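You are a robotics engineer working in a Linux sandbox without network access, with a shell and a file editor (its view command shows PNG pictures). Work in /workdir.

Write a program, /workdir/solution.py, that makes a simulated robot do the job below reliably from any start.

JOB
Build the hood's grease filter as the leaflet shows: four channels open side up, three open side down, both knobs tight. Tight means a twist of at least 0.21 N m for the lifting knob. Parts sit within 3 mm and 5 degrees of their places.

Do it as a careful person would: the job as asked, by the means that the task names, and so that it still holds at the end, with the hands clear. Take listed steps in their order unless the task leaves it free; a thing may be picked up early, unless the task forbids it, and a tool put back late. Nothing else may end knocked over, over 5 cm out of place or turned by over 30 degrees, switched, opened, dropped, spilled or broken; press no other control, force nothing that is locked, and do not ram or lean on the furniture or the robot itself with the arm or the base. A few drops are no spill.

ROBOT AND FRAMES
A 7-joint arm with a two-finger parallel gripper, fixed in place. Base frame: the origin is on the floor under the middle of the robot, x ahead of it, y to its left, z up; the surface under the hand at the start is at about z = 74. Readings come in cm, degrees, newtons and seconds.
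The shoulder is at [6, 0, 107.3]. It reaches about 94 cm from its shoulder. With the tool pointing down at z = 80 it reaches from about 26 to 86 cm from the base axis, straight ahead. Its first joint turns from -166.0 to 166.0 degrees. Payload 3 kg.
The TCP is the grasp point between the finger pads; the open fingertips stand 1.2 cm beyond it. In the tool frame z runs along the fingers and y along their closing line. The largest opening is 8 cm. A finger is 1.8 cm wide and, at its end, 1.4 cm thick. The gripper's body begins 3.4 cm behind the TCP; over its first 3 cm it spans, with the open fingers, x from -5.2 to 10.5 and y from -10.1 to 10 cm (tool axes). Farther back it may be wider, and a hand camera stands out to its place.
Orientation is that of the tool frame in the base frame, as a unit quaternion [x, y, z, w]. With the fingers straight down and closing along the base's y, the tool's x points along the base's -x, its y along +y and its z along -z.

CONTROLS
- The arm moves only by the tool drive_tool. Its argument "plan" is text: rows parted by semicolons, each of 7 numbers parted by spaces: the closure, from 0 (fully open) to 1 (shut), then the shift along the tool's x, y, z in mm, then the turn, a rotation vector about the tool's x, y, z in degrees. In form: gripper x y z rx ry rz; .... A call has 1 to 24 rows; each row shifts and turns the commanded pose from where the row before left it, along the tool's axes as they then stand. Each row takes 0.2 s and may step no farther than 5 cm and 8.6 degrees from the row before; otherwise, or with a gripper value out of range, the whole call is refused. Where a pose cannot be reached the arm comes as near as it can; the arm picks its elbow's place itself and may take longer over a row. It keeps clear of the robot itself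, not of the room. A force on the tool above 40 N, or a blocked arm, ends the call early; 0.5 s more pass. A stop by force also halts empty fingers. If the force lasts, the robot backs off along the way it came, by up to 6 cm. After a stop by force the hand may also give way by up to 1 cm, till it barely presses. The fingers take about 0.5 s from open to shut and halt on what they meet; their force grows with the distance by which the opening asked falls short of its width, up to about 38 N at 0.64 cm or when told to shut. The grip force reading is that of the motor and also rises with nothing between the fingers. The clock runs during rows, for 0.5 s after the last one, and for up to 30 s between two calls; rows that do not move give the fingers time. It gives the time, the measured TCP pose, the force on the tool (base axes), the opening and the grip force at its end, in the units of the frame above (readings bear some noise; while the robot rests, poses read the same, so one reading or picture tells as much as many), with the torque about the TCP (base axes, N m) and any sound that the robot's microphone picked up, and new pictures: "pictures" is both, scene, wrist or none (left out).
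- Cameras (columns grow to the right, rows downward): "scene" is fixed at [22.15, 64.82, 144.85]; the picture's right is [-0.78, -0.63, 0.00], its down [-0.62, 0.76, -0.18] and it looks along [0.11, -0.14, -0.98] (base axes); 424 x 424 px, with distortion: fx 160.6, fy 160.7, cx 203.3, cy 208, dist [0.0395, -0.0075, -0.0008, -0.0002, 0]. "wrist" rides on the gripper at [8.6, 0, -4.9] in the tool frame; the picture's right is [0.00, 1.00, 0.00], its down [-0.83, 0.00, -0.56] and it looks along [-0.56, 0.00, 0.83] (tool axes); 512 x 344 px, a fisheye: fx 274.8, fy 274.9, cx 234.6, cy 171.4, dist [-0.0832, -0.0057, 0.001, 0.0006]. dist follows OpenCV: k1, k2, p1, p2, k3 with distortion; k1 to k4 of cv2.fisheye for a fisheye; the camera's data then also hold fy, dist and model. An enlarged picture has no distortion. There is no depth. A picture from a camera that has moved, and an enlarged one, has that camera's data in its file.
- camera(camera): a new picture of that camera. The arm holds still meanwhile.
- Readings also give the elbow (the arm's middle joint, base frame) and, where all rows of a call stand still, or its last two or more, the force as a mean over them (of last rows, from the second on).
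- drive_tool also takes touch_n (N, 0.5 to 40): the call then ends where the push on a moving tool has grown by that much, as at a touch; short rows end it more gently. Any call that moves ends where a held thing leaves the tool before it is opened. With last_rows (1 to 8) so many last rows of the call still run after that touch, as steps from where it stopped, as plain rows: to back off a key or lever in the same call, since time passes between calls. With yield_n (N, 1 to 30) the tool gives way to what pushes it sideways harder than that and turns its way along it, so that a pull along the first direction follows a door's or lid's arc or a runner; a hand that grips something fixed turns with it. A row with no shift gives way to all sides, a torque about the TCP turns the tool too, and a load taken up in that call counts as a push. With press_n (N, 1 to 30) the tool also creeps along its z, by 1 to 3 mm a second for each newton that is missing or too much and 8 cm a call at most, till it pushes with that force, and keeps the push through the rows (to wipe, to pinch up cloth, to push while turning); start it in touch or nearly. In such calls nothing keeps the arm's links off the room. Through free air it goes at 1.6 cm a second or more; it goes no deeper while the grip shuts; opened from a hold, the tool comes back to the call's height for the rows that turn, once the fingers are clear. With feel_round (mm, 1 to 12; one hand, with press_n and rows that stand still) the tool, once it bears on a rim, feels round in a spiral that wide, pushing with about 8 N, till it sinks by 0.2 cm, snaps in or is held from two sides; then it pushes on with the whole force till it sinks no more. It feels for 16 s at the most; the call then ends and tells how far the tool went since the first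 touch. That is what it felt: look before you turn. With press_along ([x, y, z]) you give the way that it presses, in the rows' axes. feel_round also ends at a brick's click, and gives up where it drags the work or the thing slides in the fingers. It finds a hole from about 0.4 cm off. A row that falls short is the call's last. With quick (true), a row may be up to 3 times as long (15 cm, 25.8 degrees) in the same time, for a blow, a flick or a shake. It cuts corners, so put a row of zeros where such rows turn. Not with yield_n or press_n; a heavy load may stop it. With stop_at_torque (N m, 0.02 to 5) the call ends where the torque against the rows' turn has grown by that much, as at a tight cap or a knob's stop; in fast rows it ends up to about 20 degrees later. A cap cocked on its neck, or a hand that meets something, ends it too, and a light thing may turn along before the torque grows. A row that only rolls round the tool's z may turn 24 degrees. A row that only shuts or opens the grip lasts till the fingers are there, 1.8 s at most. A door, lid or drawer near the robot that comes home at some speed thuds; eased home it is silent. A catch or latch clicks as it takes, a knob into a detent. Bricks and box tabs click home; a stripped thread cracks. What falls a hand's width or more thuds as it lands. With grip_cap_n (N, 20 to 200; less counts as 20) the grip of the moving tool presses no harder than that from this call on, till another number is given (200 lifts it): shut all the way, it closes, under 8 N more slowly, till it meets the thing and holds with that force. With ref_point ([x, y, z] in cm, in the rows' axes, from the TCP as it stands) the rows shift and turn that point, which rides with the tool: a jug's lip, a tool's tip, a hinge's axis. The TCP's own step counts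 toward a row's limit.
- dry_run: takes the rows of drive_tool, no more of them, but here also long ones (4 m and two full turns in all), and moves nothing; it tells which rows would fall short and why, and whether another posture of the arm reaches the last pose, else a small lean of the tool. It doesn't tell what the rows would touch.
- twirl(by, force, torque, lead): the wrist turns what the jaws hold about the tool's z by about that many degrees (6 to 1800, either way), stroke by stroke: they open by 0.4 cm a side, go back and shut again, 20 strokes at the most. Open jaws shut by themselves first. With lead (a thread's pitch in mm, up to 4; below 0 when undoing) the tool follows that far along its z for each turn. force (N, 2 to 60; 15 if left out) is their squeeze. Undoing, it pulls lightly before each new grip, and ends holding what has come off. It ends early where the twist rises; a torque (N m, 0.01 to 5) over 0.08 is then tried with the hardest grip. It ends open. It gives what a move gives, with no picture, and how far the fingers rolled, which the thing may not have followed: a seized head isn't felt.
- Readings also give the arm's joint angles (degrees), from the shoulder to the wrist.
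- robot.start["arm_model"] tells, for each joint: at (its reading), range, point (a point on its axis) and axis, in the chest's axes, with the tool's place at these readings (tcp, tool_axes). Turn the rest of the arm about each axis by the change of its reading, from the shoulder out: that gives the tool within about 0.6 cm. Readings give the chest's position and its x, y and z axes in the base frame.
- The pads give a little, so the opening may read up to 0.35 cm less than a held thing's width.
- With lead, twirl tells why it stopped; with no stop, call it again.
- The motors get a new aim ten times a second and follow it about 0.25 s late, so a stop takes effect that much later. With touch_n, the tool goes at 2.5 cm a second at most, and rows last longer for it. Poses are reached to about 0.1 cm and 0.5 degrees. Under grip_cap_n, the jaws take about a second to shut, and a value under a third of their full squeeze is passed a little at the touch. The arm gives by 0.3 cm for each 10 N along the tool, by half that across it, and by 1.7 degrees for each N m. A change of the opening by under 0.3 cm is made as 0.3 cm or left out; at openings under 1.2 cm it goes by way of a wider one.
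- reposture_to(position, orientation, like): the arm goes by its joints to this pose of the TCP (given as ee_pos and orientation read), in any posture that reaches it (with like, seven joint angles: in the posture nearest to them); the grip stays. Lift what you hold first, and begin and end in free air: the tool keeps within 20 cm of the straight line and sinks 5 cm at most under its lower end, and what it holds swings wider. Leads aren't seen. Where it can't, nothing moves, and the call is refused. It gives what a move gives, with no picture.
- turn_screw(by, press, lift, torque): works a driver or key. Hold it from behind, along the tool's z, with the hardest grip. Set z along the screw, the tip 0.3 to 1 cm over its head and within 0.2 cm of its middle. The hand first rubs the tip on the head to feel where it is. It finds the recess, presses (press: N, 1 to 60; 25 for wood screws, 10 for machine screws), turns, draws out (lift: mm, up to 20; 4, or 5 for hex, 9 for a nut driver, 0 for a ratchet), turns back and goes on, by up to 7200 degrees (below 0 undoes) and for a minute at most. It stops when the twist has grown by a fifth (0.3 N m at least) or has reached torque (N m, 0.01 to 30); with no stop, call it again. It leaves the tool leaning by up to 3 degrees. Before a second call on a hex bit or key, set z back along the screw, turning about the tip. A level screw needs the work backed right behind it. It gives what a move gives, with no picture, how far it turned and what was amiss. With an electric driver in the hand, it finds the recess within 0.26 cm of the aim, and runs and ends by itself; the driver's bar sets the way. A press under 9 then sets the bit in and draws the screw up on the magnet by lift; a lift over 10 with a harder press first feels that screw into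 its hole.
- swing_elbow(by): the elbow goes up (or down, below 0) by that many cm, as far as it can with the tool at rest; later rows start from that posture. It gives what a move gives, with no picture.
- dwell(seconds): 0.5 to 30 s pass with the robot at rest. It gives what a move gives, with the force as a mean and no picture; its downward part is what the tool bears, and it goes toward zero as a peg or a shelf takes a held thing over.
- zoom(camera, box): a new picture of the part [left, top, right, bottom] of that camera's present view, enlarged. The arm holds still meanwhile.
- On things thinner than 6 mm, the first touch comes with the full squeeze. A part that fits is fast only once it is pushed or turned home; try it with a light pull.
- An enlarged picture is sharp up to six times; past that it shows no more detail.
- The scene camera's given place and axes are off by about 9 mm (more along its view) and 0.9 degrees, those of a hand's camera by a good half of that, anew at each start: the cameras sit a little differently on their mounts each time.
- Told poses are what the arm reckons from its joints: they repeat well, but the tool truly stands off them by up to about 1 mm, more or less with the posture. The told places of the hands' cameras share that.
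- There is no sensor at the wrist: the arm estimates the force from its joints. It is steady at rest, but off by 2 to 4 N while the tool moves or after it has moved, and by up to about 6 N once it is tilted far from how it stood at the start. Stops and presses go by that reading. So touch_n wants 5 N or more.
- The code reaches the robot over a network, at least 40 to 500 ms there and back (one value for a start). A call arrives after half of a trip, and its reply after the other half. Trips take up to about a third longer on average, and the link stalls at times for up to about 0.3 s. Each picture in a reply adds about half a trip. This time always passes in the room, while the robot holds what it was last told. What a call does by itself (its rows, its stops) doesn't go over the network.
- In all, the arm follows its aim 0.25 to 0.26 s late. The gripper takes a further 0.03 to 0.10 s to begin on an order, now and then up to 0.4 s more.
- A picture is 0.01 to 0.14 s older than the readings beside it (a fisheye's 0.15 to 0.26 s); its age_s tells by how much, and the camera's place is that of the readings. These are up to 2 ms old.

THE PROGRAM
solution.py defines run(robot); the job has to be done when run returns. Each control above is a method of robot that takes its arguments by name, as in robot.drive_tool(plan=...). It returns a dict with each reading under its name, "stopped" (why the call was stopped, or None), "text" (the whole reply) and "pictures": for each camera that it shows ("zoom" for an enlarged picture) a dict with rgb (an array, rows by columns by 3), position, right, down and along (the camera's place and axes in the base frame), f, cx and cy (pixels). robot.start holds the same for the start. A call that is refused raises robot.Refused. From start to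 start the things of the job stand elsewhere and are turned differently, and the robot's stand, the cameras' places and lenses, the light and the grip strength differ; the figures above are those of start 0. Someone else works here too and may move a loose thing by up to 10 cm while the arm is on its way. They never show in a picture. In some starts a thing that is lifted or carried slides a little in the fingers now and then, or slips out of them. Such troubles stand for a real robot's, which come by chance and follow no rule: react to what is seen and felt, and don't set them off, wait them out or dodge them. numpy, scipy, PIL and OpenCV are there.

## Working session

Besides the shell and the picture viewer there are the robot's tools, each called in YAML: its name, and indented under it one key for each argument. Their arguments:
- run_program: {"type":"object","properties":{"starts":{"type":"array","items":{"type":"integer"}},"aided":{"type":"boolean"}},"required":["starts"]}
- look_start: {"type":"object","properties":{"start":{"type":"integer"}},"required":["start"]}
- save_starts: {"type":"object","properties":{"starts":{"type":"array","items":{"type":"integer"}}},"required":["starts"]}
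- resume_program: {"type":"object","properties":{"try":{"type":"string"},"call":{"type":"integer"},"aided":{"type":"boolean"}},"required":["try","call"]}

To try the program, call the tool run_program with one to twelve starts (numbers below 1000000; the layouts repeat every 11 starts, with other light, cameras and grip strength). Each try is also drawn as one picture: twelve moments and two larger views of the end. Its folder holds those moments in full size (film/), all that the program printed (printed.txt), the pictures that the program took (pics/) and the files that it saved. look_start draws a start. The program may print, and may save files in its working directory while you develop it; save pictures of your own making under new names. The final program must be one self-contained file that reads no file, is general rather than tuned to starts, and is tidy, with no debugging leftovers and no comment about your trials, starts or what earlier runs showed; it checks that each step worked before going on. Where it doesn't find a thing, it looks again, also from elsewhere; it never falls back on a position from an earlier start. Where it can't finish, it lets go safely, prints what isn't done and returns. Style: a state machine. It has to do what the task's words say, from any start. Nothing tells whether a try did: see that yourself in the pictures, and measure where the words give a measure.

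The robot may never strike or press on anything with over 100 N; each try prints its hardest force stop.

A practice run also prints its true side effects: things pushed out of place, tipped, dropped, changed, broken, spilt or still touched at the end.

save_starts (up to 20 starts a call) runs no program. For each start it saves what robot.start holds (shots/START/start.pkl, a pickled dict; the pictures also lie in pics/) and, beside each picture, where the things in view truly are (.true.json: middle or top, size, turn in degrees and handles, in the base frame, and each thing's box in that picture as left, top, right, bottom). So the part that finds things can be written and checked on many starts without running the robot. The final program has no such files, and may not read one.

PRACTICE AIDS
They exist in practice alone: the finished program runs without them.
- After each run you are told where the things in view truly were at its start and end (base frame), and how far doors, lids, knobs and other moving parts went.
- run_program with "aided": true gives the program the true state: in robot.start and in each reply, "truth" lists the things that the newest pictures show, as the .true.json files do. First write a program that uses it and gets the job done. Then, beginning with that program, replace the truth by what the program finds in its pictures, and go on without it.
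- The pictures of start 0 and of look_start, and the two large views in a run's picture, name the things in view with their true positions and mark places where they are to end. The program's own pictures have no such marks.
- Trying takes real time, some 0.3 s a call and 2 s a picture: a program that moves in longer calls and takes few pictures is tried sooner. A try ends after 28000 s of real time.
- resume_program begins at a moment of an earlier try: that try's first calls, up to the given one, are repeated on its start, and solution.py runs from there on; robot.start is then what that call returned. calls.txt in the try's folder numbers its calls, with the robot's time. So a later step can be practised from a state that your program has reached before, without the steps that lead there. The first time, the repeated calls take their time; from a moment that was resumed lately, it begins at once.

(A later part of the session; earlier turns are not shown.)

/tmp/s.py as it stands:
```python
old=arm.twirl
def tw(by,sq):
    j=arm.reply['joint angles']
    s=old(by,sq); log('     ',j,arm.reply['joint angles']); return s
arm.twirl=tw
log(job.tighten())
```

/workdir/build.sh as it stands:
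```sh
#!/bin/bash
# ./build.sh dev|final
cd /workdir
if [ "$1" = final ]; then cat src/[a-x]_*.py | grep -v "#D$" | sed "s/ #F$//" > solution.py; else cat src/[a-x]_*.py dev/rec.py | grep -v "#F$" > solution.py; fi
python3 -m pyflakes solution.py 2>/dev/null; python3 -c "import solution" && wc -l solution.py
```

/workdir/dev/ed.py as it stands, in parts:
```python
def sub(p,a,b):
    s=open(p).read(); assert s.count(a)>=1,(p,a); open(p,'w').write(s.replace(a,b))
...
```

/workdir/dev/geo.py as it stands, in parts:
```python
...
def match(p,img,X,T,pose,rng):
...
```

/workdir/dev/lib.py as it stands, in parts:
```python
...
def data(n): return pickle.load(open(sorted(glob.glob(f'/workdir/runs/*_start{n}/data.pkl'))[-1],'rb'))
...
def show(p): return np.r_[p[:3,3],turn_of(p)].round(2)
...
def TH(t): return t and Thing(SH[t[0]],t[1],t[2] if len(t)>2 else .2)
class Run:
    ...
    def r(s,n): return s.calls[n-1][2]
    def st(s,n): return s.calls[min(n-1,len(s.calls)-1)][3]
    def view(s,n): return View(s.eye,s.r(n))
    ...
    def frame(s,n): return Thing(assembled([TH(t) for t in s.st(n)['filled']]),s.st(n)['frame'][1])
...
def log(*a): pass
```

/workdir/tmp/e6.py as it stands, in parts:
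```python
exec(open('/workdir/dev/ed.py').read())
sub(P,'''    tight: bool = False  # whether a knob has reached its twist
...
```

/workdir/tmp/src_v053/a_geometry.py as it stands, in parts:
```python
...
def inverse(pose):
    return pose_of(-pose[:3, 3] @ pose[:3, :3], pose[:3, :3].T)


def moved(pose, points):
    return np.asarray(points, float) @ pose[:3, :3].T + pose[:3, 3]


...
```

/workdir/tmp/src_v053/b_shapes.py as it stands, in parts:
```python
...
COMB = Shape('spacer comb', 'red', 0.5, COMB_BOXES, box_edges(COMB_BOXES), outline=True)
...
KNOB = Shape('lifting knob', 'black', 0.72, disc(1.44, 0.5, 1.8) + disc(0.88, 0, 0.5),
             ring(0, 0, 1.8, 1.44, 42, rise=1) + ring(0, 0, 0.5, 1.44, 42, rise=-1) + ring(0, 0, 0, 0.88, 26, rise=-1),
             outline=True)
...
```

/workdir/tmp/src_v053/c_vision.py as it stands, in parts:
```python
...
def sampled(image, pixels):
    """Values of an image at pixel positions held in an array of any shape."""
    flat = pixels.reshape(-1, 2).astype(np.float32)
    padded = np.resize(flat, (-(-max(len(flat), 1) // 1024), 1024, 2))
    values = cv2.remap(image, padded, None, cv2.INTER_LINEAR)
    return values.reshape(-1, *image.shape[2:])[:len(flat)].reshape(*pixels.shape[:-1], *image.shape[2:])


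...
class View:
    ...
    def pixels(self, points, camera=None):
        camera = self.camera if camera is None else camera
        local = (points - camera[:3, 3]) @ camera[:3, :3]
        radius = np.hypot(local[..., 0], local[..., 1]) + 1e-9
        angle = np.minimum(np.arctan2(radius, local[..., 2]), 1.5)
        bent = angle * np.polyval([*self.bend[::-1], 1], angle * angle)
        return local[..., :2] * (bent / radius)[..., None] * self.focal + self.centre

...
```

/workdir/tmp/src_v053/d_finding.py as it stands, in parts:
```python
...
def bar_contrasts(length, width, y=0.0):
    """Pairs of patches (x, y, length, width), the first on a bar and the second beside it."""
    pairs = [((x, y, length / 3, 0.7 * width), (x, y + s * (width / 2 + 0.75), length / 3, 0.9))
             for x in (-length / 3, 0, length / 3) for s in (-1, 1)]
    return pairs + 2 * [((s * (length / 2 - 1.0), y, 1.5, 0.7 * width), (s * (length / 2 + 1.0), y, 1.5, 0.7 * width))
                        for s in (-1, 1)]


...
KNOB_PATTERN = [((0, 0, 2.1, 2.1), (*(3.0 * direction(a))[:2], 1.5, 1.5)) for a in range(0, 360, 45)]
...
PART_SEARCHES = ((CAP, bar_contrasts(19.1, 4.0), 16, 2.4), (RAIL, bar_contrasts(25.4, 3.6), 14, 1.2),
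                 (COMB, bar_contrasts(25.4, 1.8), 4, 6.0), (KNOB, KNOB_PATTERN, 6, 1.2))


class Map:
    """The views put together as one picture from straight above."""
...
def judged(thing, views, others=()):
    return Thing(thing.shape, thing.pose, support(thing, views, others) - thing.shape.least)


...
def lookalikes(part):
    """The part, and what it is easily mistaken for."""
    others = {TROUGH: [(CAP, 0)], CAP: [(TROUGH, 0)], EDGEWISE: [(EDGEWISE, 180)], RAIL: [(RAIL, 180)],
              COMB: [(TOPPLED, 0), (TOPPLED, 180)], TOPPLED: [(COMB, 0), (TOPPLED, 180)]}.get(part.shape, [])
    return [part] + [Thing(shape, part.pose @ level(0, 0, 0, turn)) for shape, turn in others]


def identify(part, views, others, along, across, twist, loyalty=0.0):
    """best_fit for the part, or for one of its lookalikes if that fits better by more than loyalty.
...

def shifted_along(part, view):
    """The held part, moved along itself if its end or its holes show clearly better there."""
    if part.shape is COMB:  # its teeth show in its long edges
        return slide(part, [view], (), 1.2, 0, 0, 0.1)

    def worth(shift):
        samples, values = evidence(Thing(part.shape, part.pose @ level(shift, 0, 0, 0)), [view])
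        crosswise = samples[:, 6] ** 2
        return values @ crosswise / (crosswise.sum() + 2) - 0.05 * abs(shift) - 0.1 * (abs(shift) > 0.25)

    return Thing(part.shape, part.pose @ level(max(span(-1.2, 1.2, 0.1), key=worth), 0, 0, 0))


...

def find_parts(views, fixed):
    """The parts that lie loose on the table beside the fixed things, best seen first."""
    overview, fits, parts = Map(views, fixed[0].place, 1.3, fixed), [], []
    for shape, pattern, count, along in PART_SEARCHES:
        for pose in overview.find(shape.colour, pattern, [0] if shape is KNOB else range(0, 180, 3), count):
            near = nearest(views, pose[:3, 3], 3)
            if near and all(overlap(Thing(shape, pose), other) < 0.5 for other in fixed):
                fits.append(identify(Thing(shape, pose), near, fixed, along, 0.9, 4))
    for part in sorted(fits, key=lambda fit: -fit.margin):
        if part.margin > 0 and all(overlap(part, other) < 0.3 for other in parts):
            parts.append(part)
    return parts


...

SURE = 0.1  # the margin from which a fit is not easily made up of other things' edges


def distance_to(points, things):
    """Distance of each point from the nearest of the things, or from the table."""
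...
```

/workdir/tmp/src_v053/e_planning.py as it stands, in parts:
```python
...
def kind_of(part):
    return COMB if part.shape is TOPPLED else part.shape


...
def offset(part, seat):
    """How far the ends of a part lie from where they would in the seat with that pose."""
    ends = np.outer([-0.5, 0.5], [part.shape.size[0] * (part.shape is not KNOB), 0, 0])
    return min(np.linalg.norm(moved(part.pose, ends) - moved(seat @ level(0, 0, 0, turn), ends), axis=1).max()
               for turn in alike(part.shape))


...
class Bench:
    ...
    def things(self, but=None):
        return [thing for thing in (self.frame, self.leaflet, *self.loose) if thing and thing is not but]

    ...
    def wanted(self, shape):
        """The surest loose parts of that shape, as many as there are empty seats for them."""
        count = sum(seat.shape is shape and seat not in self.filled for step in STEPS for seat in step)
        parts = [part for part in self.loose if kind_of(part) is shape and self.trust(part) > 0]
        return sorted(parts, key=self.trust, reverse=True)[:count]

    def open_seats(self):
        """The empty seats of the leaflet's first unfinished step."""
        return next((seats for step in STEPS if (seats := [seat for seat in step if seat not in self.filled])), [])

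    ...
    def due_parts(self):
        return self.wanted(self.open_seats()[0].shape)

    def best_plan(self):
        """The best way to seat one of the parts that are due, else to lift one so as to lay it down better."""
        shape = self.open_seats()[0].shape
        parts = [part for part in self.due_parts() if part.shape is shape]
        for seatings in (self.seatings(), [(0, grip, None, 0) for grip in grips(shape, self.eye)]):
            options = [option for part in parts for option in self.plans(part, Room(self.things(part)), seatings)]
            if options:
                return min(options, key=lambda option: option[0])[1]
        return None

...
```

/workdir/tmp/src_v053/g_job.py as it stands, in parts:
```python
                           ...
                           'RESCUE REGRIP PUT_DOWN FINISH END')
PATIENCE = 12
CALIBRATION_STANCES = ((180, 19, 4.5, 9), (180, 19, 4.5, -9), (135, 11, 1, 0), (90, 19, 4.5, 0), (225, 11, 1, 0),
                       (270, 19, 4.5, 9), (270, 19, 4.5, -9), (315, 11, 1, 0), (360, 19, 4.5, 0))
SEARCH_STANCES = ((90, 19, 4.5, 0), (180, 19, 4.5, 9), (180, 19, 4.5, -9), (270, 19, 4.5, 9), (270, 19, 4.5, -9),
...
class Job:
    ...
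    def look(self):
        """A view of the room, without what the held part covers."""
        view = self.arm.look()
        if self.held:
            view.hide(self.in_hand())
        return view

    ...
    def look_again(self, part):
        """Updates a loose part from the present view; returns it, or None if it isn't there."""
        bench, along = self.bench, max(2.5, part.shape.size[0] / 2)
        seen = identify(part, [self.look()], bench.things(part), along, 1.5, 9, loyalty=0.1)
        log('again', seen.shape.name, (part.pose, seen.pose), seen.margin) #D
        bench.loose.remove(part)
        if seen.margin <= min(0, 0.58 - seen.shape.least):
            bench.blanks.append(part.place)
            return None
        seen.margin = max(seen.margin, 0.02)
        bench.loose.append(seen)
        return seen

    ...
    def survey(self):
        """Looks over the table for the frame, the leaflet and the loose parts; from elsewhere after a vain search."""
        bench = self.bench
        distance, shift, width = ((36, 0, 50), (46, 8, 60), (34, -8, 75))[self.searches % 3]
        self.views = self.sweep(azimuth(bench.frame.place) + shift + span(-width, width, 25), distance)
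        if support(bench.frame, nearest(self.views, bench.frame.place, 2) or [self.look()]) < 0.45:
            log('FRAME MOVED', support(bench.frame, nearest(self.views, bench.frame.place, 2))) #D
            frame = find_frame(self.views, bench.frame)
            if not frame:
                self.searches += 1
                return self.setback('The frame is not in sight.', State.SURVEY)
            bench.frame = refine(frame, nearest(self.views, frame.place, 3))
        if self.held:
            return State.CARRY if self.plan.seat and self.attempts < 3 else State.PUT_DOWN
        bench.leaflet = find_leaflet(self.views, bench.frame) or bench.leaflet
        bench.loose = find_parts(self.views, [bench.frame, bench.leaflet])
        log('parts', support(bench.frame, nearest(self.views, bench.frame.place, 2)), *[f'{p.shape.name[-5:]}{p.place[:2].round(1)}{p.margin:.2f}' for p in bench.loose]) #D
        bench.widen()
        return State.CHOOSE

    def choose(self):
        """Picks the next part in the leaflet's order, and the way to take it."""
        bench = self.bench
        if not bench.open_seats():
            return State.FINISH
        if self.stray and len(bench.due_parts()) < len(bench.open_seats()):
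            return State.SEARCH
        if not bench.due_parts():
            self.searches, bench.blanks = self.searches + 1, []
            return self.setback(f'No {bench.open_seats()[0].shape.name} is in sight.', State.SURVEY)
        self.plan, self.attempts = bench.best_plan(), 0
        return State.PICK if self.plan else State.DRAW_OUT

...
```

View /workdir/tmp/a.png

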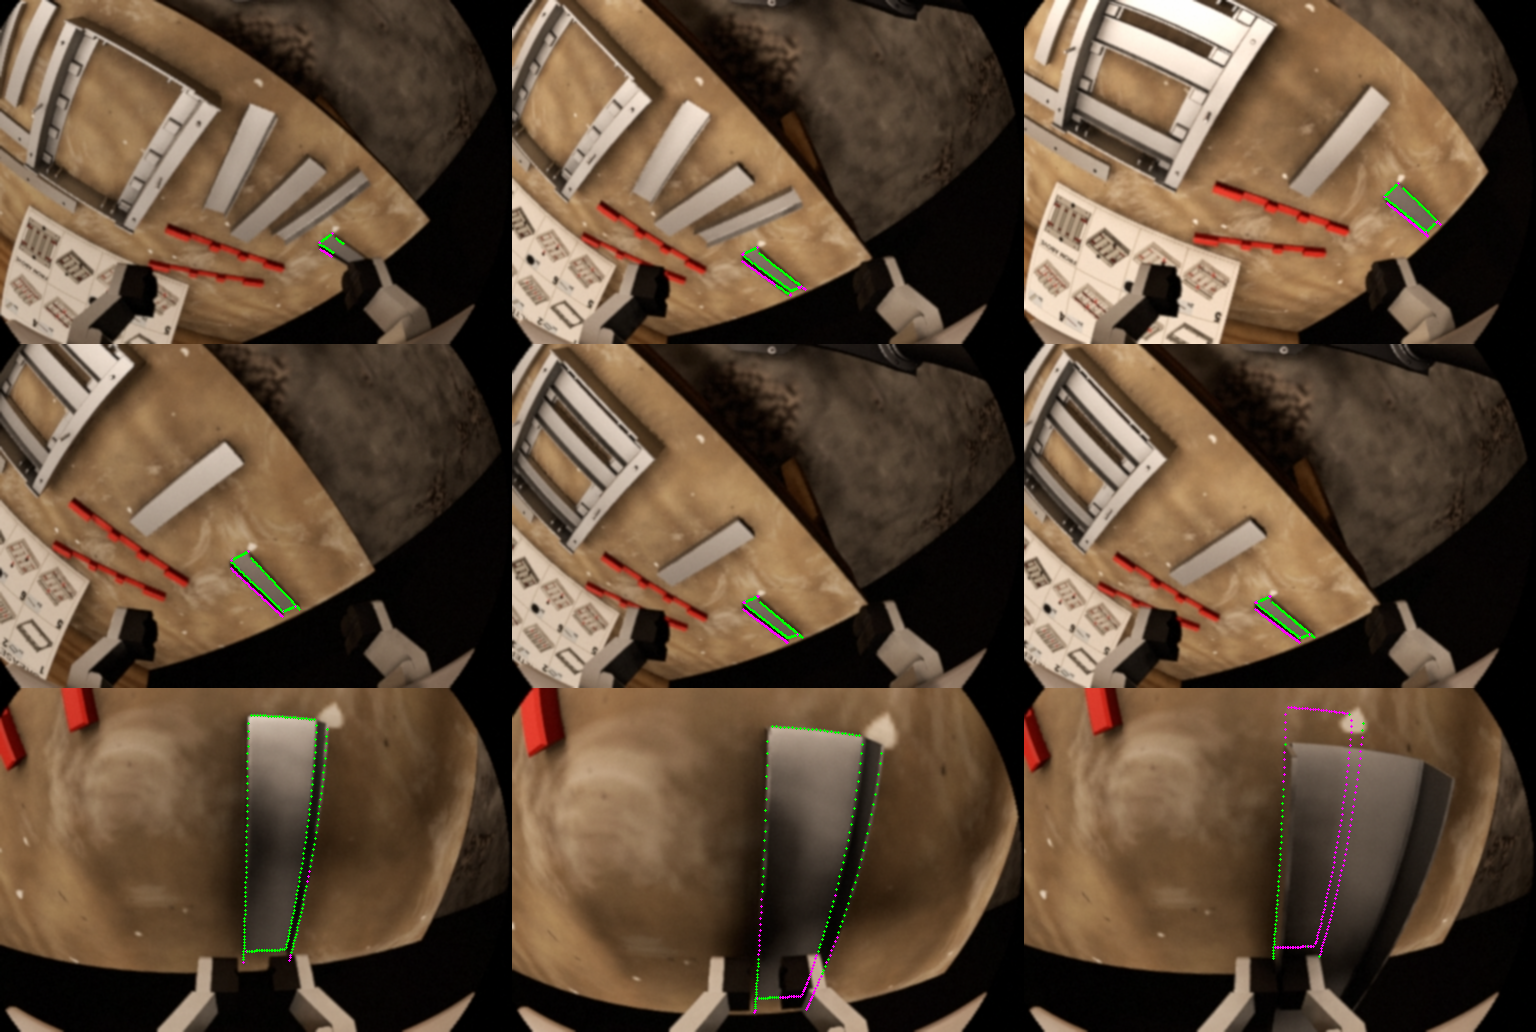

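```bash
cd /workdir; grep -B3 -A3 " STOP " runs/04[0-1]*/log.txt runs/05[12]*/log.txt | grep -i -B3 -A3 "STOP.*force" | cut -c6-215 | head -120
```

```text
041_start44/log.txt-71 held d[0.02 -0.06 0.08 0.17 -0.20 -0.16] 0.77
041_start44/log.txt-71 frame d[0.03 0.04 0.00 0.00 0.00 0.22] [0.82]
041_start44/log.txt-71 == INSERT 2
041_start44/log.txt:79 STOP drive_tool stopped in row 24: the force on the tool passed its limit at 40 N (the readings are from after the stop); the commanded pose is now the measured one
041_start44/log.txt-79 inserted channel (open side up) [-3.00 0.00 0.30] 0.06 0.08 d[-0.07 0.01 -0.06 -0.03 0.04 0.04] [-0.70 0.70 -0.60]
041_start44/log.txt-80 == VERIFY 2
041_start44/log.txt-83 verify 2 d[0.05 -0.05 0.15 -1.26 -0.06 0.01] 0.17 0.84

041_start49/log.txt-28 held d[-0.05 0.02 0.01 0.08 0.20 0.17] 0.70
041_start49/log.txt-28 frame d[0.07 0.05 0.00 0.00 0.00 -0.19] [0.69]
041_start49/log.txt-28 == INSERT 0
041_start49/log.txt:39 STOP drive_tool stopped in row 24: the force on the tool passed its limit at 40 N (the readings are from after the stop); the commanded pose is now the measured one
041_start49/log.txt-39 inserted channel (open side up) [-9.00 0.00 0.30] -0.08 0.01 d[0.01 0.02 0.08 0.02 -0.35 -0.13] [-0.50 0.30 -1.10]
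041_start49/log.txt-40 == VERIFY 0
041_start49/log.txt-43 verify 2 d[-0.05 0.05 0.02 1.16 -0.10 -0.01] 0.07 0.83

041_start50/log.txt-30 == INSERT 0
041_start50/log.txt-38 inserted channel (open side up) [-9.00 0.00 0.30] 0.85 0.07 d[-0.01 -0.05 -0.85 -0.14 -0.16 0.03] [-0.10 0.30 -2.10]
041_start50/log.txt-40 PRESSED 0.74 d[0.00 -0.02 -0.81 -0.05 0.08 -0.13]
041_start50/log.txt:41 STOP drive_tool stopped in row 8: the force on the tool passed its limit at 40 N (the readings are from after the stop); the commanded pose is now the measured one
041_start50/log.txt-41 FELT -0.01 d[-0.07 0.08 -0.07 -0.14 -0.16 0.51]
041_start50/log.txt-42 == VERIFY 0
041_start50/log.txt-45 verify 2 d[-0.01 -0.01 0.14 -0.41 0.16 -0.43] 0.17 0.83

051_start13/log.txt-32 again channel (open side up) d[-0.08 0.02 0.00 0.00 0.00 0.10] 0.34
051_start13/log.txt-34 again channel (open side up) d[-0.01 -0.01 0.00 0.00 0.00 -0.17] 0.34
051_start13/log.txt-39 gripped 0.19 33.90 d[-0.02 -0.00 0.01 0.12 0.34 0.15]
051_start13/log.txt:40 STOP drive_tool stopped in row 1: the force on the tool passed its limit at 46 N (the readings are from after the stop); the commanded pose is now the measured one
051_start13/log.txt:41 STOP drive_tool stopped in row 4: the held thing left the tool; the commanded pose is now the measured one
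051_start13/log.txt-41 LOST [36.69 -11.06 84.01 4.32 -179.95 -0.54] [-13.60 -29.00 10.01 6.67 179.85 0.54] stopped in row 4: the held thing left the tool; the commanded pose is now the measured one
051_start13/log.txt-41 SETBACK The channel (open side up) slipped out of the fingers.

051_start17/log.txt-126 held d[-0.00 -0.03 0.00 0.13 0.33 -0.36] 0.85
051_start17/log.txt-126 frame d[0.04 0.02 0.00 0.00 0.00 0.26] [0.80]
051_start17/log.txt-126 == INSERT 2
051_start17/log.txt:138 STOP drive_tool stopped in row 19: the force on the tool passed its limit at 40 N (the readings are from after the stop); the commanded pose is now the measured one
051_start17/log.txt-138 inserted channel (open side up) [-3.00 0.00 0.30] 0.04 0.01 d[0.04 0.02 -0.03 0.13 -0.17 0.13] [-0.10 0.70 -0.10]
051_start17/log.txt-139 == VERIFY 2
051_start17/log.txt-142 verify 2 d[0.07 -0.07 0.13 -1.22 -0.08 -0.05] 0.18 0.87

051_start17/log.txt-368 draw end rail [39.84 -8.42 76.10 105.00 0.00 0.00] 3 [0.00 -5.10 0.00]
051_start17/log.txt-368 untwist [65.40 -8.70 -61.10 160.20 -18.00 25.50 25.90]
051_start17/log.txt-371 again end rail d[0.03 0.04 0.00 0.00 0.00 -0.01] 0.37
051_start17/log.txt:374 STOP drive_tool stopped in row 11: the force on the tool passed its limit at 40 N (the readings are from after the stop); the commanded pose is now the measured one
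051_start17/log.txt-374 pressed 0.05 [0.30 0.90 0.30]
051_start17/log.txt-375 drawn 0.01 [-0.60 1.90 7.70] None
051_start17/log.txt-377 again end rail d[0.14 -0.27 0.00 0.00 0.00 1.97] 0.37

052_start16/log.txt-155 held d[0.04 -0.03 0.14 -0.07 0.04 -0.28] 0.50
052_start16/log.txt-155 frame d[0.02 -0.01 0.00 0.00 0.00 0.00] [0.75]
052_start16/log.txt-155 == INSERT 2
052_start16/log.txt:162 STOP drive_tool stopped in row 19: the force on the tool passed its limit at 40 N (the readings are from after the stop); the commanded pose is now the measured one
052_start16/log.txt-162 inserted channel (open side up) [-3.00 0.00 0.30] 0.12 0.14 d[-0.06 -0.04 -0.12 0.10 0.15 -0.10] [-0.10 -0.90 1.00]
052_start16/log.txt-163 == VERIFY 2
052_start16/log.txt-166 verify 2 d[0.00 -0.04 0.07 -0.95 0.33 0.59] 0.19 0.80
```

```bash
cd /workdir; for x in 051_start21:279 051_start13:24 051_start13:362 052_start16:22 051_start15:61 041_start52:42 041_start45:231 051_start16:51 051_start16:213; do r=${x%:*}; n=${x#*:}; echo "-- $x"; grep -E "^($((n-3))|$((n-2))|$((n-1))|$n|$((n+1))|$((n+2))|$((n+3))|$((n+4))|$((n+5))|$((n+6))|$((n+7))|$((n+8))|$((n+9))) (again|SETB|parts|gripped)" runs/$r/log.txt | cut -c1-200; done
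```

```text
-- 051_start21:279
276 again channel (open side down) d[0.04 0.03 0.00 0.00 0.00 -0.07] 0.34
279 again channel (open side down) d[-0.21 -0.51 0.00 0.00 0.00 2.42] -0.38
279 SETBACK The channel (open side down) is not where it was.
286 parts 0.87  rail[60.  23.9]0.37 down)[42.8 16.1]0.36 down)[10.8 49.7]0.35 down)[63.7  2.5]0.34  rail[66.9 29.7]0.32  knob[72.1 12.2]0.17  knob[66.8 -5.3]0.16 e up)[-19.4  64.5]0.02
287 again channel (open side down) d[-0.00 0.06 0.00 0.00 0.00 0.20] 0.35
-- 051_start13:24
22 again channel (open side up) d[-0.02 0.22 0.00 0.00 0.00 -2.56] 0.22
24 again channel (open side down) d[8.52 0.96 0.00 0.00 0.00 -2.74] -0.14
24 SETBACK The channel (open side up) is not where it was.
31 parts 0.85 e up)[39.  -9.1]0.44 e up)[45.9 37.7]0.40  rail[60.1 -9.2]0.37 down)[ 43.8 -16.6]0.34 down)[44.4  1.5]0.34 down)[44.2 46.5]0.30  comb[60.6 51.8]0.29  comb[68.  55.4]0.28 e up)[41.4 55.4]
32 again channel (open side up) d[-0.08 0.02 0.00 0.00 0.00 0.10] 0.34
-- 051_start13:362
360 again channel (open side down) d[0.01 0.32 0.00 0.00 0.00 0.07] 0.34
362 again channel (open side down) d[-0.00 -0.04 0.00 0.00 0.00 -0.29] 0.04
365 gripped 3.96 34.20 d[0.03 0.01 0.08 -0.00 0.23 -0.11]
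-- 052_start16:22
19 parts 0.82 e up)[44.2 12.9]0.41 e up)[14.4 50.5]0.40  rail[62.9 21.4]0.36 down)[38.4 21. ]0.35 down)[55.4  8.3]0.35 e up)[ 3.4 59.6]0.34 down)[ 7.9 54.1]0.32  comb[14.5 68.2]0.29  comb[23.9 81.3]0.
20 again channel (open side up) d[-0.07 -0.06 0.00 0.00 0.00 -0.19] 0.39
22 again channel (open side up) d[9.32 0.31 0.00 0.00 0.00 -0.90] -0.29
22 SETBACK The channel (open side up) is not where it was.
29 parts 0.81 e up)[14.4 50.4]0.40 e up)[50.1 13.7]0.37  rail[62.9 21.4]0.36 down)[38.4 21. ]0.35 down)[55.5  8.4]0.35 e up)[ 3.4 59.6]0.33 down)[ 8.  54.1]0.32  comb[14.5 68.1]0.29  comb[24.  81.2]0.
30 again channel (open side up) d[-0.03 -0.04 0.00 0.00 0.00 0.00] 0.39
-- 051_start15:61
59 again channel (open side up) d[0.06 -0.03 0.00 0.00 0.00 0.37] 0.38
61 again channel (open side up) d[-0.98 -1.53 0.00 0.00 0.00 -0.20] -0.01
61 SETBACK The channel (open side up) is not where it was.
68 parts 0.83 e up)[43.8 13.2]0.43 e up)[14.5 47.9]0.40 down)[42.9 21. ]0.35  rail[58.7 26.7]0.34 down)[52.4 10.5]0.33 e up)[ 1.6 58.7]0.31 down)[ 9.4 55.5]0.30  comb[19.  66.4]0.27  comb[25.3 74.2]0.
69 again channel (open side up) d[-0.06 0.10 0.00 0.00 0.00 0.10] 0.38
-- 041_start52:42
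40 again channel (open side up) d[0.06 0.32 0.00 0.00 0.00 -0.07] 0.15
42 again channel (open side up) d[0.00 -0.12 0.00 0.00 0.00 -0.06] 0.03
45 gripped 0.21 44.20 d[-0.04 -0.05 -0.03 -0.34 -0.06 0.10]
-- 041_start45:231
229 again end rail d[0.24 0.10 0.00 0.00 0.00 0.07] 0.36
231 again end rail d[-3.32 1.98 0.00 0.00 0.00 179.57] -0.17
231 SETBACK The end rail is not where it was.
239 parts 0.85  rail[66.8 32. ]0.34  rail[79.2 26.8]0.25  knob[59.2  6.6]0.19  knob[82.3 41.3]0.14 e up)[-13.2  71.5]0.04 e up)[-12.5  82.2]0.03  knob[-17.2  20.8]0.01
-- 051_start16:51
50 parts 0.82 e up)[14.4 50.4]0.40  rail[62.9 21.4]0.36 down)[38.7 20.7]0.35 down)[55.3  8.3]0.34 e up)[ 3.5 59.6]0.33 down)[ 8.  54.1]0.32  comb[14.5 68. ]0.29  comb[24.  81.1]0.27  rail[73.9 37.9]0.
51 again channel (open side up) d[-0.30 -0.32 0.00 0.00 0.00 1.44] -0.30
51 SETBACK The channel (open side up) is not where it was.
57 parts 0.82 e up)[14.4 50.4]0.39  rail[62.8 21.4]0.36 down)[38.6 20.7]0.35 down)[55.3  8.3]0.35 e up)[ 3.4 59.5]0.33 down)[ 8. 54.]0.32  comb[14.5 68. ]0.29  comb[24.  81.1]0.26  rail[73.9 37.9]0.25
-- 051_start16:213
211 again channel (open side up) d[-0.02 -0.09 0.00 0.00 0.00 -0.40] 0.33
213 again channel (open side up) d[0.00 0.19 0.00 0.00 0.00 0.45] 0.04
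217 gripped 0.20 42.30 d[-0.06 -0.03 0.00 0.04 0.11 -0.25]
```

```bash
cd /workdir; cat dev/ed.py; cat > tmp/g1.py <<'E'
exec(open('/workdir/dev/ed.py').read())
Jf='/workdir/src/g_job.py'; Pf='/workdir/src/e_planning.py'; Df='/workdir/src/d_finding.py'
def rep(p,a,b):
    s=open(p).read(); assert s.count(a)==1,(p,a,s.count(a)); open(p,'w').write(s.replace(a,b))
rep(Jf,'''        bench, along = self.bench, max(2.5, part.shape.size[0] / 2)
        seen = identify(part, [self.look()], bench.things(part), along, 1.5, 9, loyalty=0.1)
        log('again', seen.shape.name, (part.pose, seen.pose), seen.margin) #D
        bench.loose.remove(part)
        if seen.margin <= min(0, 0.58 - seen.shape.least):
            bench.blanks.append(part.place)
            return None
''','''        bench = self.bench
        bench.loose.remove(part)
        seen = find_again(part, self.look(), bench.things())
        log('again', part.shape.name, seen and seen.shape.name, seen and (part.pose, seen.pose), seen and seen.margin) #D
        if not seen:
            bench.blanks.append(part.place)
            return None
''')
rep(Df,'''def shifted_along(part, view):
''','''def find_again(part, view, others):
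    """A loose part as a close view shows it, or None. It may show poorly, in the hand's shadow, if it hasn't moved."""
    seen = identify(part, [view], others, max(2.5, part.shape.size[0] / 2), 1.5, 9, loyalty=0.1)
    unmoved = judged(part, [view], others)
    if unmoved.margin > max(0, seen.margin) + SURE:  # with both ends out of sight, a fit can wander along the part
        return unmoved
    steady = part.margin > SURE and np.abs((seen.pose - part.pose)[:3] * [8, 0, 0, 1]).max() < 0.3
    return seen if seen.margin > (-0.14 if steady or part.shape is KNOB else 0) else None


def shifted_along(part, view):
''')
rep(Df,'''SURE = 0.1  # the margin from which a fit is not easily made up of other things' edges


''','')
rep(Df,'''                 (COMB, bar_contrasts(25.4, 1.8), 4, 6.0), (KNOB, KNOB_PATTERN, 6, 1.2))
''','''                 (COMB, bar_contrasts(25.4, 1.8), 4, 6.0), (KNOB, KNOB_PATTERN, 6, 1.2))
SURE = 0.1  # the margin from which a fit is not easily made up of other things' edges
''')
rep(Pf,'''    def best_plan(self):
''','''    def reconsider(self):
        """Takes surplus parts that were not seen clearly for the lookalikes that are due; a close look will tell."""
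        shape = self.open_seats()[0].shape
        for part in [part for part in self.loose if part.margin < 2 * SURE and part not in self.wanted(kind_of(part))]:
            if any(other.shape is shape for other in lookalikes(part)):
                part.shape = shape

    def best_plan(self):
''')
rep(Jf,'''        if not bench.due_parts():
            self.searches,''','''        if not bench.due_parts():
            bench.reconsider()
        if not bench.due_parts():
            self.searches,''')
rep(Jf,'''((36, 0, 50), (46, 8, 60), (34, -8, 75))[self.searches % 3]''','''SWEEPS[self.searches % len(SWEEPS)]''')
rep(Jf,'''PATIENCE = 12
''','''PATIENCE = 12
SWEEPS = ((36, 0, 50), (46, 8, 60), (34, -8, 75), (56, 0, 60))  # distance from the shoulder, middle and half width
''')
E
python3 tmp/g1.py; sed -n '/finding a part that has fallen/,+5p' src/d_finding.py
cat > tmp/g2.py <<'E'
exec(open('/workdir/dev/lib.py').read())
import re
from multiprocessing import Pool
def one(d):
    R=Run(d); out=[]; cnt=0
    for l in open(R.dir+'/log.txt'):
        m=re.match(r'(\d+) again (.*) d\[(.*)\] (\S+)',l)
        if not m: continue
        n=int(m.group(1)); st=R.st(n)
        if 'wrist' not in R.r(n).get('pictures',{}): continue
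        v=R.view(n); loose=[TH(t) for t in st['loose']]
        part=min(loose,key=lambda p:np.linalg.norm(p.place-v.tool[:3,3])+(0 if p.shape.name[:5]==m.group(2)[:5] else 50))
        others=[R.frame(n),TH(st['leaflet'])]+[p for p in loose if p is not part]
        old=identify(part,[v],others,max(2.5,part.shape.size[0]/2),1.5,9,loyalty=.1); ok=old.margin>min(0,.58-old.shape.least)
        new=find_again(part,v,others); cnt+=1
        if bool(new)!=ok or (new and not np.allclose(new.pose,old.pose)) or not ok:
            out.append(f'{d}:{n} {st["state"][1]} {part.shape.name} prev {part.margin:.2f} old {ok} {old.margin:.2f} {show(inverse(part.pose)@old.pose)} new {new and (round(new.margin,2),show(inverse(part.pose)@new.pose))} unmoved {judged(part,[v],others).margin:.2f}')
    return cnt,out
ds=[os.path.basename(os.path.dirname(f)) for f in sorted(glob.glob('/workdir/runs/04[1]*/data.pkl')+glob.glob('/workdir/runs/05[12]*/data.pkl'))]
with Pool(min(8,os.cpu_count())) as p: res=p.map(one,ds,1)
print(sum(c for c,_ in res)); print('\n'.join(l for _,o in res for l in o))
E
time timeout 560 python3 tmp/g2.py
```

```text
def sub(p,a,b):
    s=open(p).read(); assert s.count(a)>=1,(p,a); open(p,'w').write(s.replace(a,b))
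def between(p,a,b,new):
    s=open(p).read(); i=s.index(a); j=s.index(b,i) if b else len(s); open(p,'w').write(s[:i]+new+s[j:])
G,B,C,D,P,A,J=['/workdir/src/%s.py'%n for n in 'a_geometry b_shapes c_vision d_finding e_planning f_arm g_job'.split()]
# ---------------------------------------------------------------- finding a part that has fallen, however it lies

def distance_to(points, things):
    """Distance of each point from the nearest of the things, or from the table."""
    return np.min([points[:, 2] - TABLE] + [box_distance(moved(inverse(thing.pose), points), thing.shape.boxes)
                                            for thing in things], axis=0)
804
041_start45:231 pick end rail prev 0.36 old False -0.17 [ -3.32   1.98   0.     0.     0.   179.57] new None unmoved -0.45
041_start48:72 pick channel (open side up) prev 0.38 old True 0.11 [-0.04 -0.24  0.    0.    0.   -0.15] new (np.float64(0.27), array([0., 0., 0., 0., 0., 0.])) unmoved 0.27
041_start50:217 draw_out channel (open side down) prev 0.35 old False -0.01 [-2.04 -0.04  0.    0.    0.   -0.06] new (np.float64(0.33), array([0., 0., 0., 0., 0., 0.])) unmoved 0.33
041_start51:177 draw_out spacer comb prev 0.27 old False -0.50 [-0.05 -1.24  0.    0.    0.    0.26] new None unmoved -0.50
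051_start13:22 pick channel (open side up) prev 0.43 old True 0.22 [-0.02  0.22  0.    0.    0.   -2.56] new (np.float64(0.35), array([0., 0., 0., 0., 0., 0.])) unmoved 0.35
051_start13:24 pick channel (open side up) prev 0.22 old False -0.14 [ 8.52  0.96  0.    0.    0.   -2.74] new None unmoved -0.33
051_start15:45 pick channel (open side up) prev 0.38 old True 0.17 [ 0.02  0.11  0.    0.    0.   -0.54] new (np.float64(0.38), array([0., 0., 0., 0., 0., 0.])) unmoved 0.38
051_start15:61 pick channel (open side up) prev 0.38 old False -0.01 [-0.98 -1.53  0.    0.    0.   -0.2 ] new None unmoved -0.42
051_start16:51 pick channel (open side up) prev 0.01 old False -0.30 [-0.3  -0.32  0.    0.    0.    1.44] new None unmoved -0.34
051_start16:213 pick channel (open side up) prev 0.33 old True 0.04 [0.   0.19 0.   0.   0.   0.45] new (np.float64(0.26), array([0., 0., 0., 0., 0., 0.])) unmoved 0.26
051_start17:406 draw_out end rail prev 0.30 old False -0.34 [  -9.72   -0.81    0.     -0.     -0.   -172.71] new None unmoved -0.41
051_start21:279 pick channel (open side down) prev 0.34 old False -0.38 [-0.21 -0.51  0.    0.    0.    2.42] new None unmoved -0.40
052_start12:396 pick channel (open side down) prev 0.01 old False -0.29 [-0.01 -1.29  0.    0.    0.    1.58] new None unmoved -0.36
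052_start16:22 pick channel (open side up) prev 0.39 old False -0.29 [ 9.32  0.31  0.    0.    0.   -0.9 ] new None unmoved -0.40
real	6m3.486s
user	11m18.609s
sys	0m14.980s
```

```bash
cd /workdir; python3 - <<'E'
exec(open('/workdir/dev/ed.py').read())
sub(D,'''    steady = part.margin > SURE and np.abs((seen.pose - part.pose)[:3] * [8, 0, 0, 1]).max() < 0.3
''','''    steady = part.margin > SURE and seen.shape is part.shape and offset(seen, part.pose) < 0.3
''')
E
grep -n "== CHOOSE 3" runs/051_start15/log.txt | head -2; python3 dev/mk.py 051_start15 19 'job.searches=3
job.survey()
job.searches=0
job.survey()'; head -8 runs/051_start15/log.txt | cut -c1-300
```

```text
86:145 == CHOOSE 3
107:178 == CHOOSE 3
['run', 'pick', 'travel', 'cross', 'cross'] 0 None [2.87, 35.81, 102.82]
0 == FIND_FRAME 0
3 == CALIBRATE 0
12 calibrated [32.08 37.80 74.00 0.00 0.00 43.91] 9 d[-0.29 0.09 -0.32 0.05 0.26 -0.07] [0.87 0.87 0.87 0.89 0.84 0.86 0.86 0.86 0.87]
12 == SURVEY 0
19 parts 0.84 e up)[14.5 47.8]0.40 e up)[49.8 16.7]0.39 down)[42.9 21. ]0.35  rail[58.7 26.7]0.34 down)[52.4 10.5]0.33 e up)[ 1.5 58.7]0.32 down)[ 9.3 55.6]0.30  comb[18.9 66.4]0.27  rail[55.4 42.6]0.25  comb[25.2 74.2]0.24  knob[63.   9.2]0.18  knob[67.   0.5]0.17 e up)[-6.4 74.8]0.12
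19 == CHOOSE 0
19 == PICK 0
20 again channel (open side up) d[-0.24 -0.15 0.00 0.00 0.00 3.86] 0.28
```

resume_program:
  try: "051_start15"
  call: 19
  aided: true

```text
start 15: the program ran to its end; ended at 111 s after 13 calls; force stops 0; side effects: none; picture: runs/054_start15/film.png
truly, at the start (base frame, cm): 
truly, at the end (base frame, cm):
```

```bash
cd /workdir; cut -c1-420 runs/054_start15/log.txt; python3 dev/mk.py 052_start19 $(grep -m1 " parts " runs/052_start19/log.txt | cut -d' ' -f1) 'job.searches=3
job.survey()'; grep -m1 " parts " runs/052_start19/log.txt | cut -c1-400
```

```text
5 untwist [46.40 6.40 46.00 119.10 -5.50 56.60 3.90]
8 parts 0.89  rail[58.6 26.7]0.38 e up)[ 1.7 58.6]0.38 down)[ 9.3 55.6]0.35  rail[55.3 42.5]0.34  comb[25.2 74. ]0.26  comb[18.9 66.3]0.25 e up)[-6.1 74.8]0.19  knob[63.   9.2]0.17  knob[67.   0.5]0.16 down)[17.8 52.7]0.03
13 parts 0.84 e up)[14.5 47.9]0.40 e up)[49.8 16.8]0.40 down)[42.9 21. ]0.35  rail[58.7 26.7]0.34 down)[52.4 10.5]0.33 e up)[ 1.6 58.7]0.31 down)[ 9.4 55.6]0.30  comb[18.9 66.4]0.27  rail[55.4 42.6]0.25  comb[25.3 74.2]0.25  knob[63.   9.2]0.18  knob[67.   0.5]0.17 e up)[-6.3 74.9]0.07
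13 real time 49.19 robot time 110.50 NoneType: None

['run', 'pick', 'travel', 'cross', 'cross'] 0 None [22.68, 31.91, 102.89]
19 parts 0.87 e up)[ 41.4 -17.1]0.43 e up)[45.3 26.3]0.42  rail[ 58.7 -19.3]0.37 down)[45.1 -9.5]0.36 down)[ 44.6 -27.8]0.35 e up)[41.5 45.9]0.33 down)[43.2 38. ]0.31  comb[67.  30.2]0.30  comb[58.7 38.6]0.29  rail[ 70.3 -30.8]0.21  knob[ 51.7 -40.3]0.19  knob[ 34.6 -36.3]0.18 e up)[43.  57.2]0.17
```

```bash
cd /workdir; python3 - <<'E'
exec(open('/workdir/dev/ed.py').read())
sub(D,'''def find_parts(views, fixed):
    """The parts that lie loose on the table beside the fixed things, best seen first."""
    overview, fits, parts = Map(views, fixed[0].place, 1.3, fixed), [], []
''','''def in_sight(part, views):
    """Whether each end of the part lies in one of the views."""
    tips = moved(part.pose, np.outer([-0.5, 0.5], [part.shape.size[0], 0, 0]))
    return sum(sampled(view.clear, view.pixels(tips)) for view in views).all()


def find_parts(views, fixed, known):
    """The parts that lie loose beside the fixed things, best seen first. Known ones that are out of sight are kept."""
    overview, parts = Map(views, fixed[0].place, 1.3, fixed), []
    fits = [part for part in known if not in_sight(part, views)]
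''')
sub(J,'find_parts(self.views, [bench.frame, bench.leaflet])','find_parts(self.views, [bench.frame, bench.leaflet], bench.loose)')
E
python3 dev/mk.py 052_start19 19 'job.searches=3
job.survey()
job.searches=1
job.survey()
job.searches=2
job.survey()'
```

```text
['run', 'pick', 'travel', 'cross', 'cross'] 0 None [22.68, 31.91, 102.89]
```

resume_program:
  try: "052_start19"
  call: 19
  aided: true

```text
start 19: the program ran to its end; ended at 153 s after 28 calls; force stops 0; side effects: none; picture: runs/055_start19/film.png
truly, at the start (base frame, cm): 
truly, at the end (base frame, cm):
```

```bash
cd /workdir; cut -c1-480 runs/055_start19/log.txt
```

```text
7 parts 0.92 e up)[ 41.4 -17.1]0.43 e up)[45.3 26.3]0.42 e up)[41.6 45.9]0.40  rail[ 58.7 -19.3]0.39 down)[43.3 38.1]0.36 down)[45.1 -9.5]0.36 down)[ 44.6 -27.8]0.35  rail[ 70.5 -30.8]0.33 e up)[43. 57.]0.30  comb[67.  30.3]0.27  comb[58.7 38.6]0.26  knob[ 34.6 -36.3]0.18  knob[ 51.8 -40.4]0.18
7 untwist [35.40 5.70 37.80 119.20 -4.40 56.30 3.10]
15 untwist [13.30 -16.10 41.90 138.20 13.10 54.90 -9.80]
18 parts 0.89 e up)[45.3 26.4]0.44 e up)[ 41.4 -17.1]0.43  rail[ 58.7 -19.3]0.38 e up)[41.6 45.8]0.37 down)[ 44.7 -27.8]0.36 down)[45.1 -9.5]0.36 down)[43.2 38. ]0.35  rail[ 70.4 -30.8]0.29  comb[58.7 38.6]0.28  comb[67.  30.2]0.28 e up)[43. 57.]0.26  knob[ 51.8 -40.4]0.19  knob[ 34.7 -36.3]0.18
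20 untwist [-21.80 -49.80 -46.60 155.90 -36.70 67.90 30.10]
28 parts 0.87 e up)[ 41.5 -17. ]0.43 e up)[45.3 26.4]0.41  rail[ 58.7 -19.3]0.36 down)[45.1 -9.5]0.35 down)[ 44.6 -27.7]0.35 e up)[41.6 45.9]0.32 down)[43.2 38. ]0.32  comb[67.  30.3]0.30  comb[58.7 38.7]0.30  rail[ 70.3 -30.8]0.21 e up)[43.  57.2]0.20  knob[ 34.7 -36.3]0.19  knob[ 51.7 -40.3]0.19
28 real time 87.35 robot time 153.10 NoneType: None
```

```bash
cd /workdir; ./build.sh final; awk 'length>120' solution.py; grep -n -E "log\(|#D|#F|truth|open\(|pickle|start [0-9]" solution.py; diff tmp/solution_v053.py solution.py; cp solution.py tmp/solution_cand2.py; rm -rf tmp/src_cand2; cp -r src tmp/src_cand2
```

```text
1751 solution.py
310:                     'red': 0.6 * (red - 1.25 * green), 'black': -60 * np.log(red + 20)}[colour]
467:                       'red': 0.4 * (red - green) / (red + 20), 'black': -0.2 * np.log(red + 20)}
694:        light = cv2.GaussianBlur(np.log(view.rgb[..., 0] + 20), None, reach / 3)
446a447
> SURE = 0.1  # the margin from which a fit is not easily made up of other things' edges
537a539,548
> def find_again(part, view, others):
>     """A loose part as a close view shows it, or None. It may show poorly, in the hand's shadow, if it hasn't moved."""
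>     seen = identify(part, [view], others, max(2.5, part.shape.size[0] / 2), 1.5, 9, loyalty=0.1)
>     unmoved = judged(part, [view], others)
>     if unmoved.margin > max(0, seen.margin) + SURE:  # with both ends out of sight, a fit can wander along the part
>         return unmoved
>     steady = part.margin > SURE and seen.shape is part.shape and offset(seen, part.pose) < 0.3
>     return seen if seen.margin > (-0.14 if steady or part.shape is KNOB else 0) else None
> 
> 
599,601c610,619
< def find_parts(views, fixed):
<     """The parts that lie loose on the table beside the fixed things, best seen first."""
<     overview, fits, parts = Map(views, fixed[0].place, 1.3, fixed), [], []
---
> def in_sight(part, views):
>     """Whether each end of the part lies in one of the views."""
>     tips = moved(part.pose, np.outer([-0.5, 0.5], [part.shape.size[0], 0, 0]))
>     return sum(sampled(view.clear, view.pixels(tips)) for view in views).all()
> 
> 
> def find_parts(views, fixed, known):
>     """The parts that lie loose beside the fixed things, best seen first. Known ones that are out of sight are kept."""
>     overview, parts = Map(views, fixed[0].place, 1.3, fixed), []
>     fits = [part for part in known if not in_sight(part, views)]
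626,628d643
< SURE = 0.1  # the margin from which a fit is not easily made up of other things' edges
< 
< 
1070a1086,1092
>     def reconsider(self):
>         """Takes surplus parts that were not seen clearly for the lookalikes that are due; a close look will tell."""
>         shape = self.open_seats()[0].shape
>         for part in [part for part in self.loose if part.margin < 2 * SURE and part not in self.wanted(kind_of(part))]:
>             if any(other.shape is shape for other in lookalikes(part)):
>                 part.shape = shape
> 
1277a1300
> SWEEPS = ((36, 0, 50), (46, 8, 60), (34, -8, 75), (56, 0, 60))  # distance from the shoulder, middle and half width
1400,1401c1423
<         bench, along = self.bench, max(2.5, part.shape.size[0] / 2)
<         seen = identify(part, [self.look()], bench.things(part), along, 1.5, 9, loyalty=0.1)
---
>         bench = self.bench
1403c1425,1426
<         if seen.margin <= min(0, 0.58 - seen.shape.least):
---
>         seen = find_again(part, self.look(), bench.things())
>         if not seen:
1441c1464
<         distance, shift, width = ((36, 0, 50), (46, 8, 60), (34, -8, 75))[self.searches % 3]
---
>         distance, shift, width = SWEEPS[self.searches % len(SWEEPS)]
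1452c1475
<         bench.loose = find_parts(self.views, [bench.frame, bench.leaflet])
---
>         bench.loose = find_parts(self.views, [bench.frame, bench.leaflet], bench.loose)
1462a1486,1487
>         if not bench.due_parts():
>             bench.reconsider()
```

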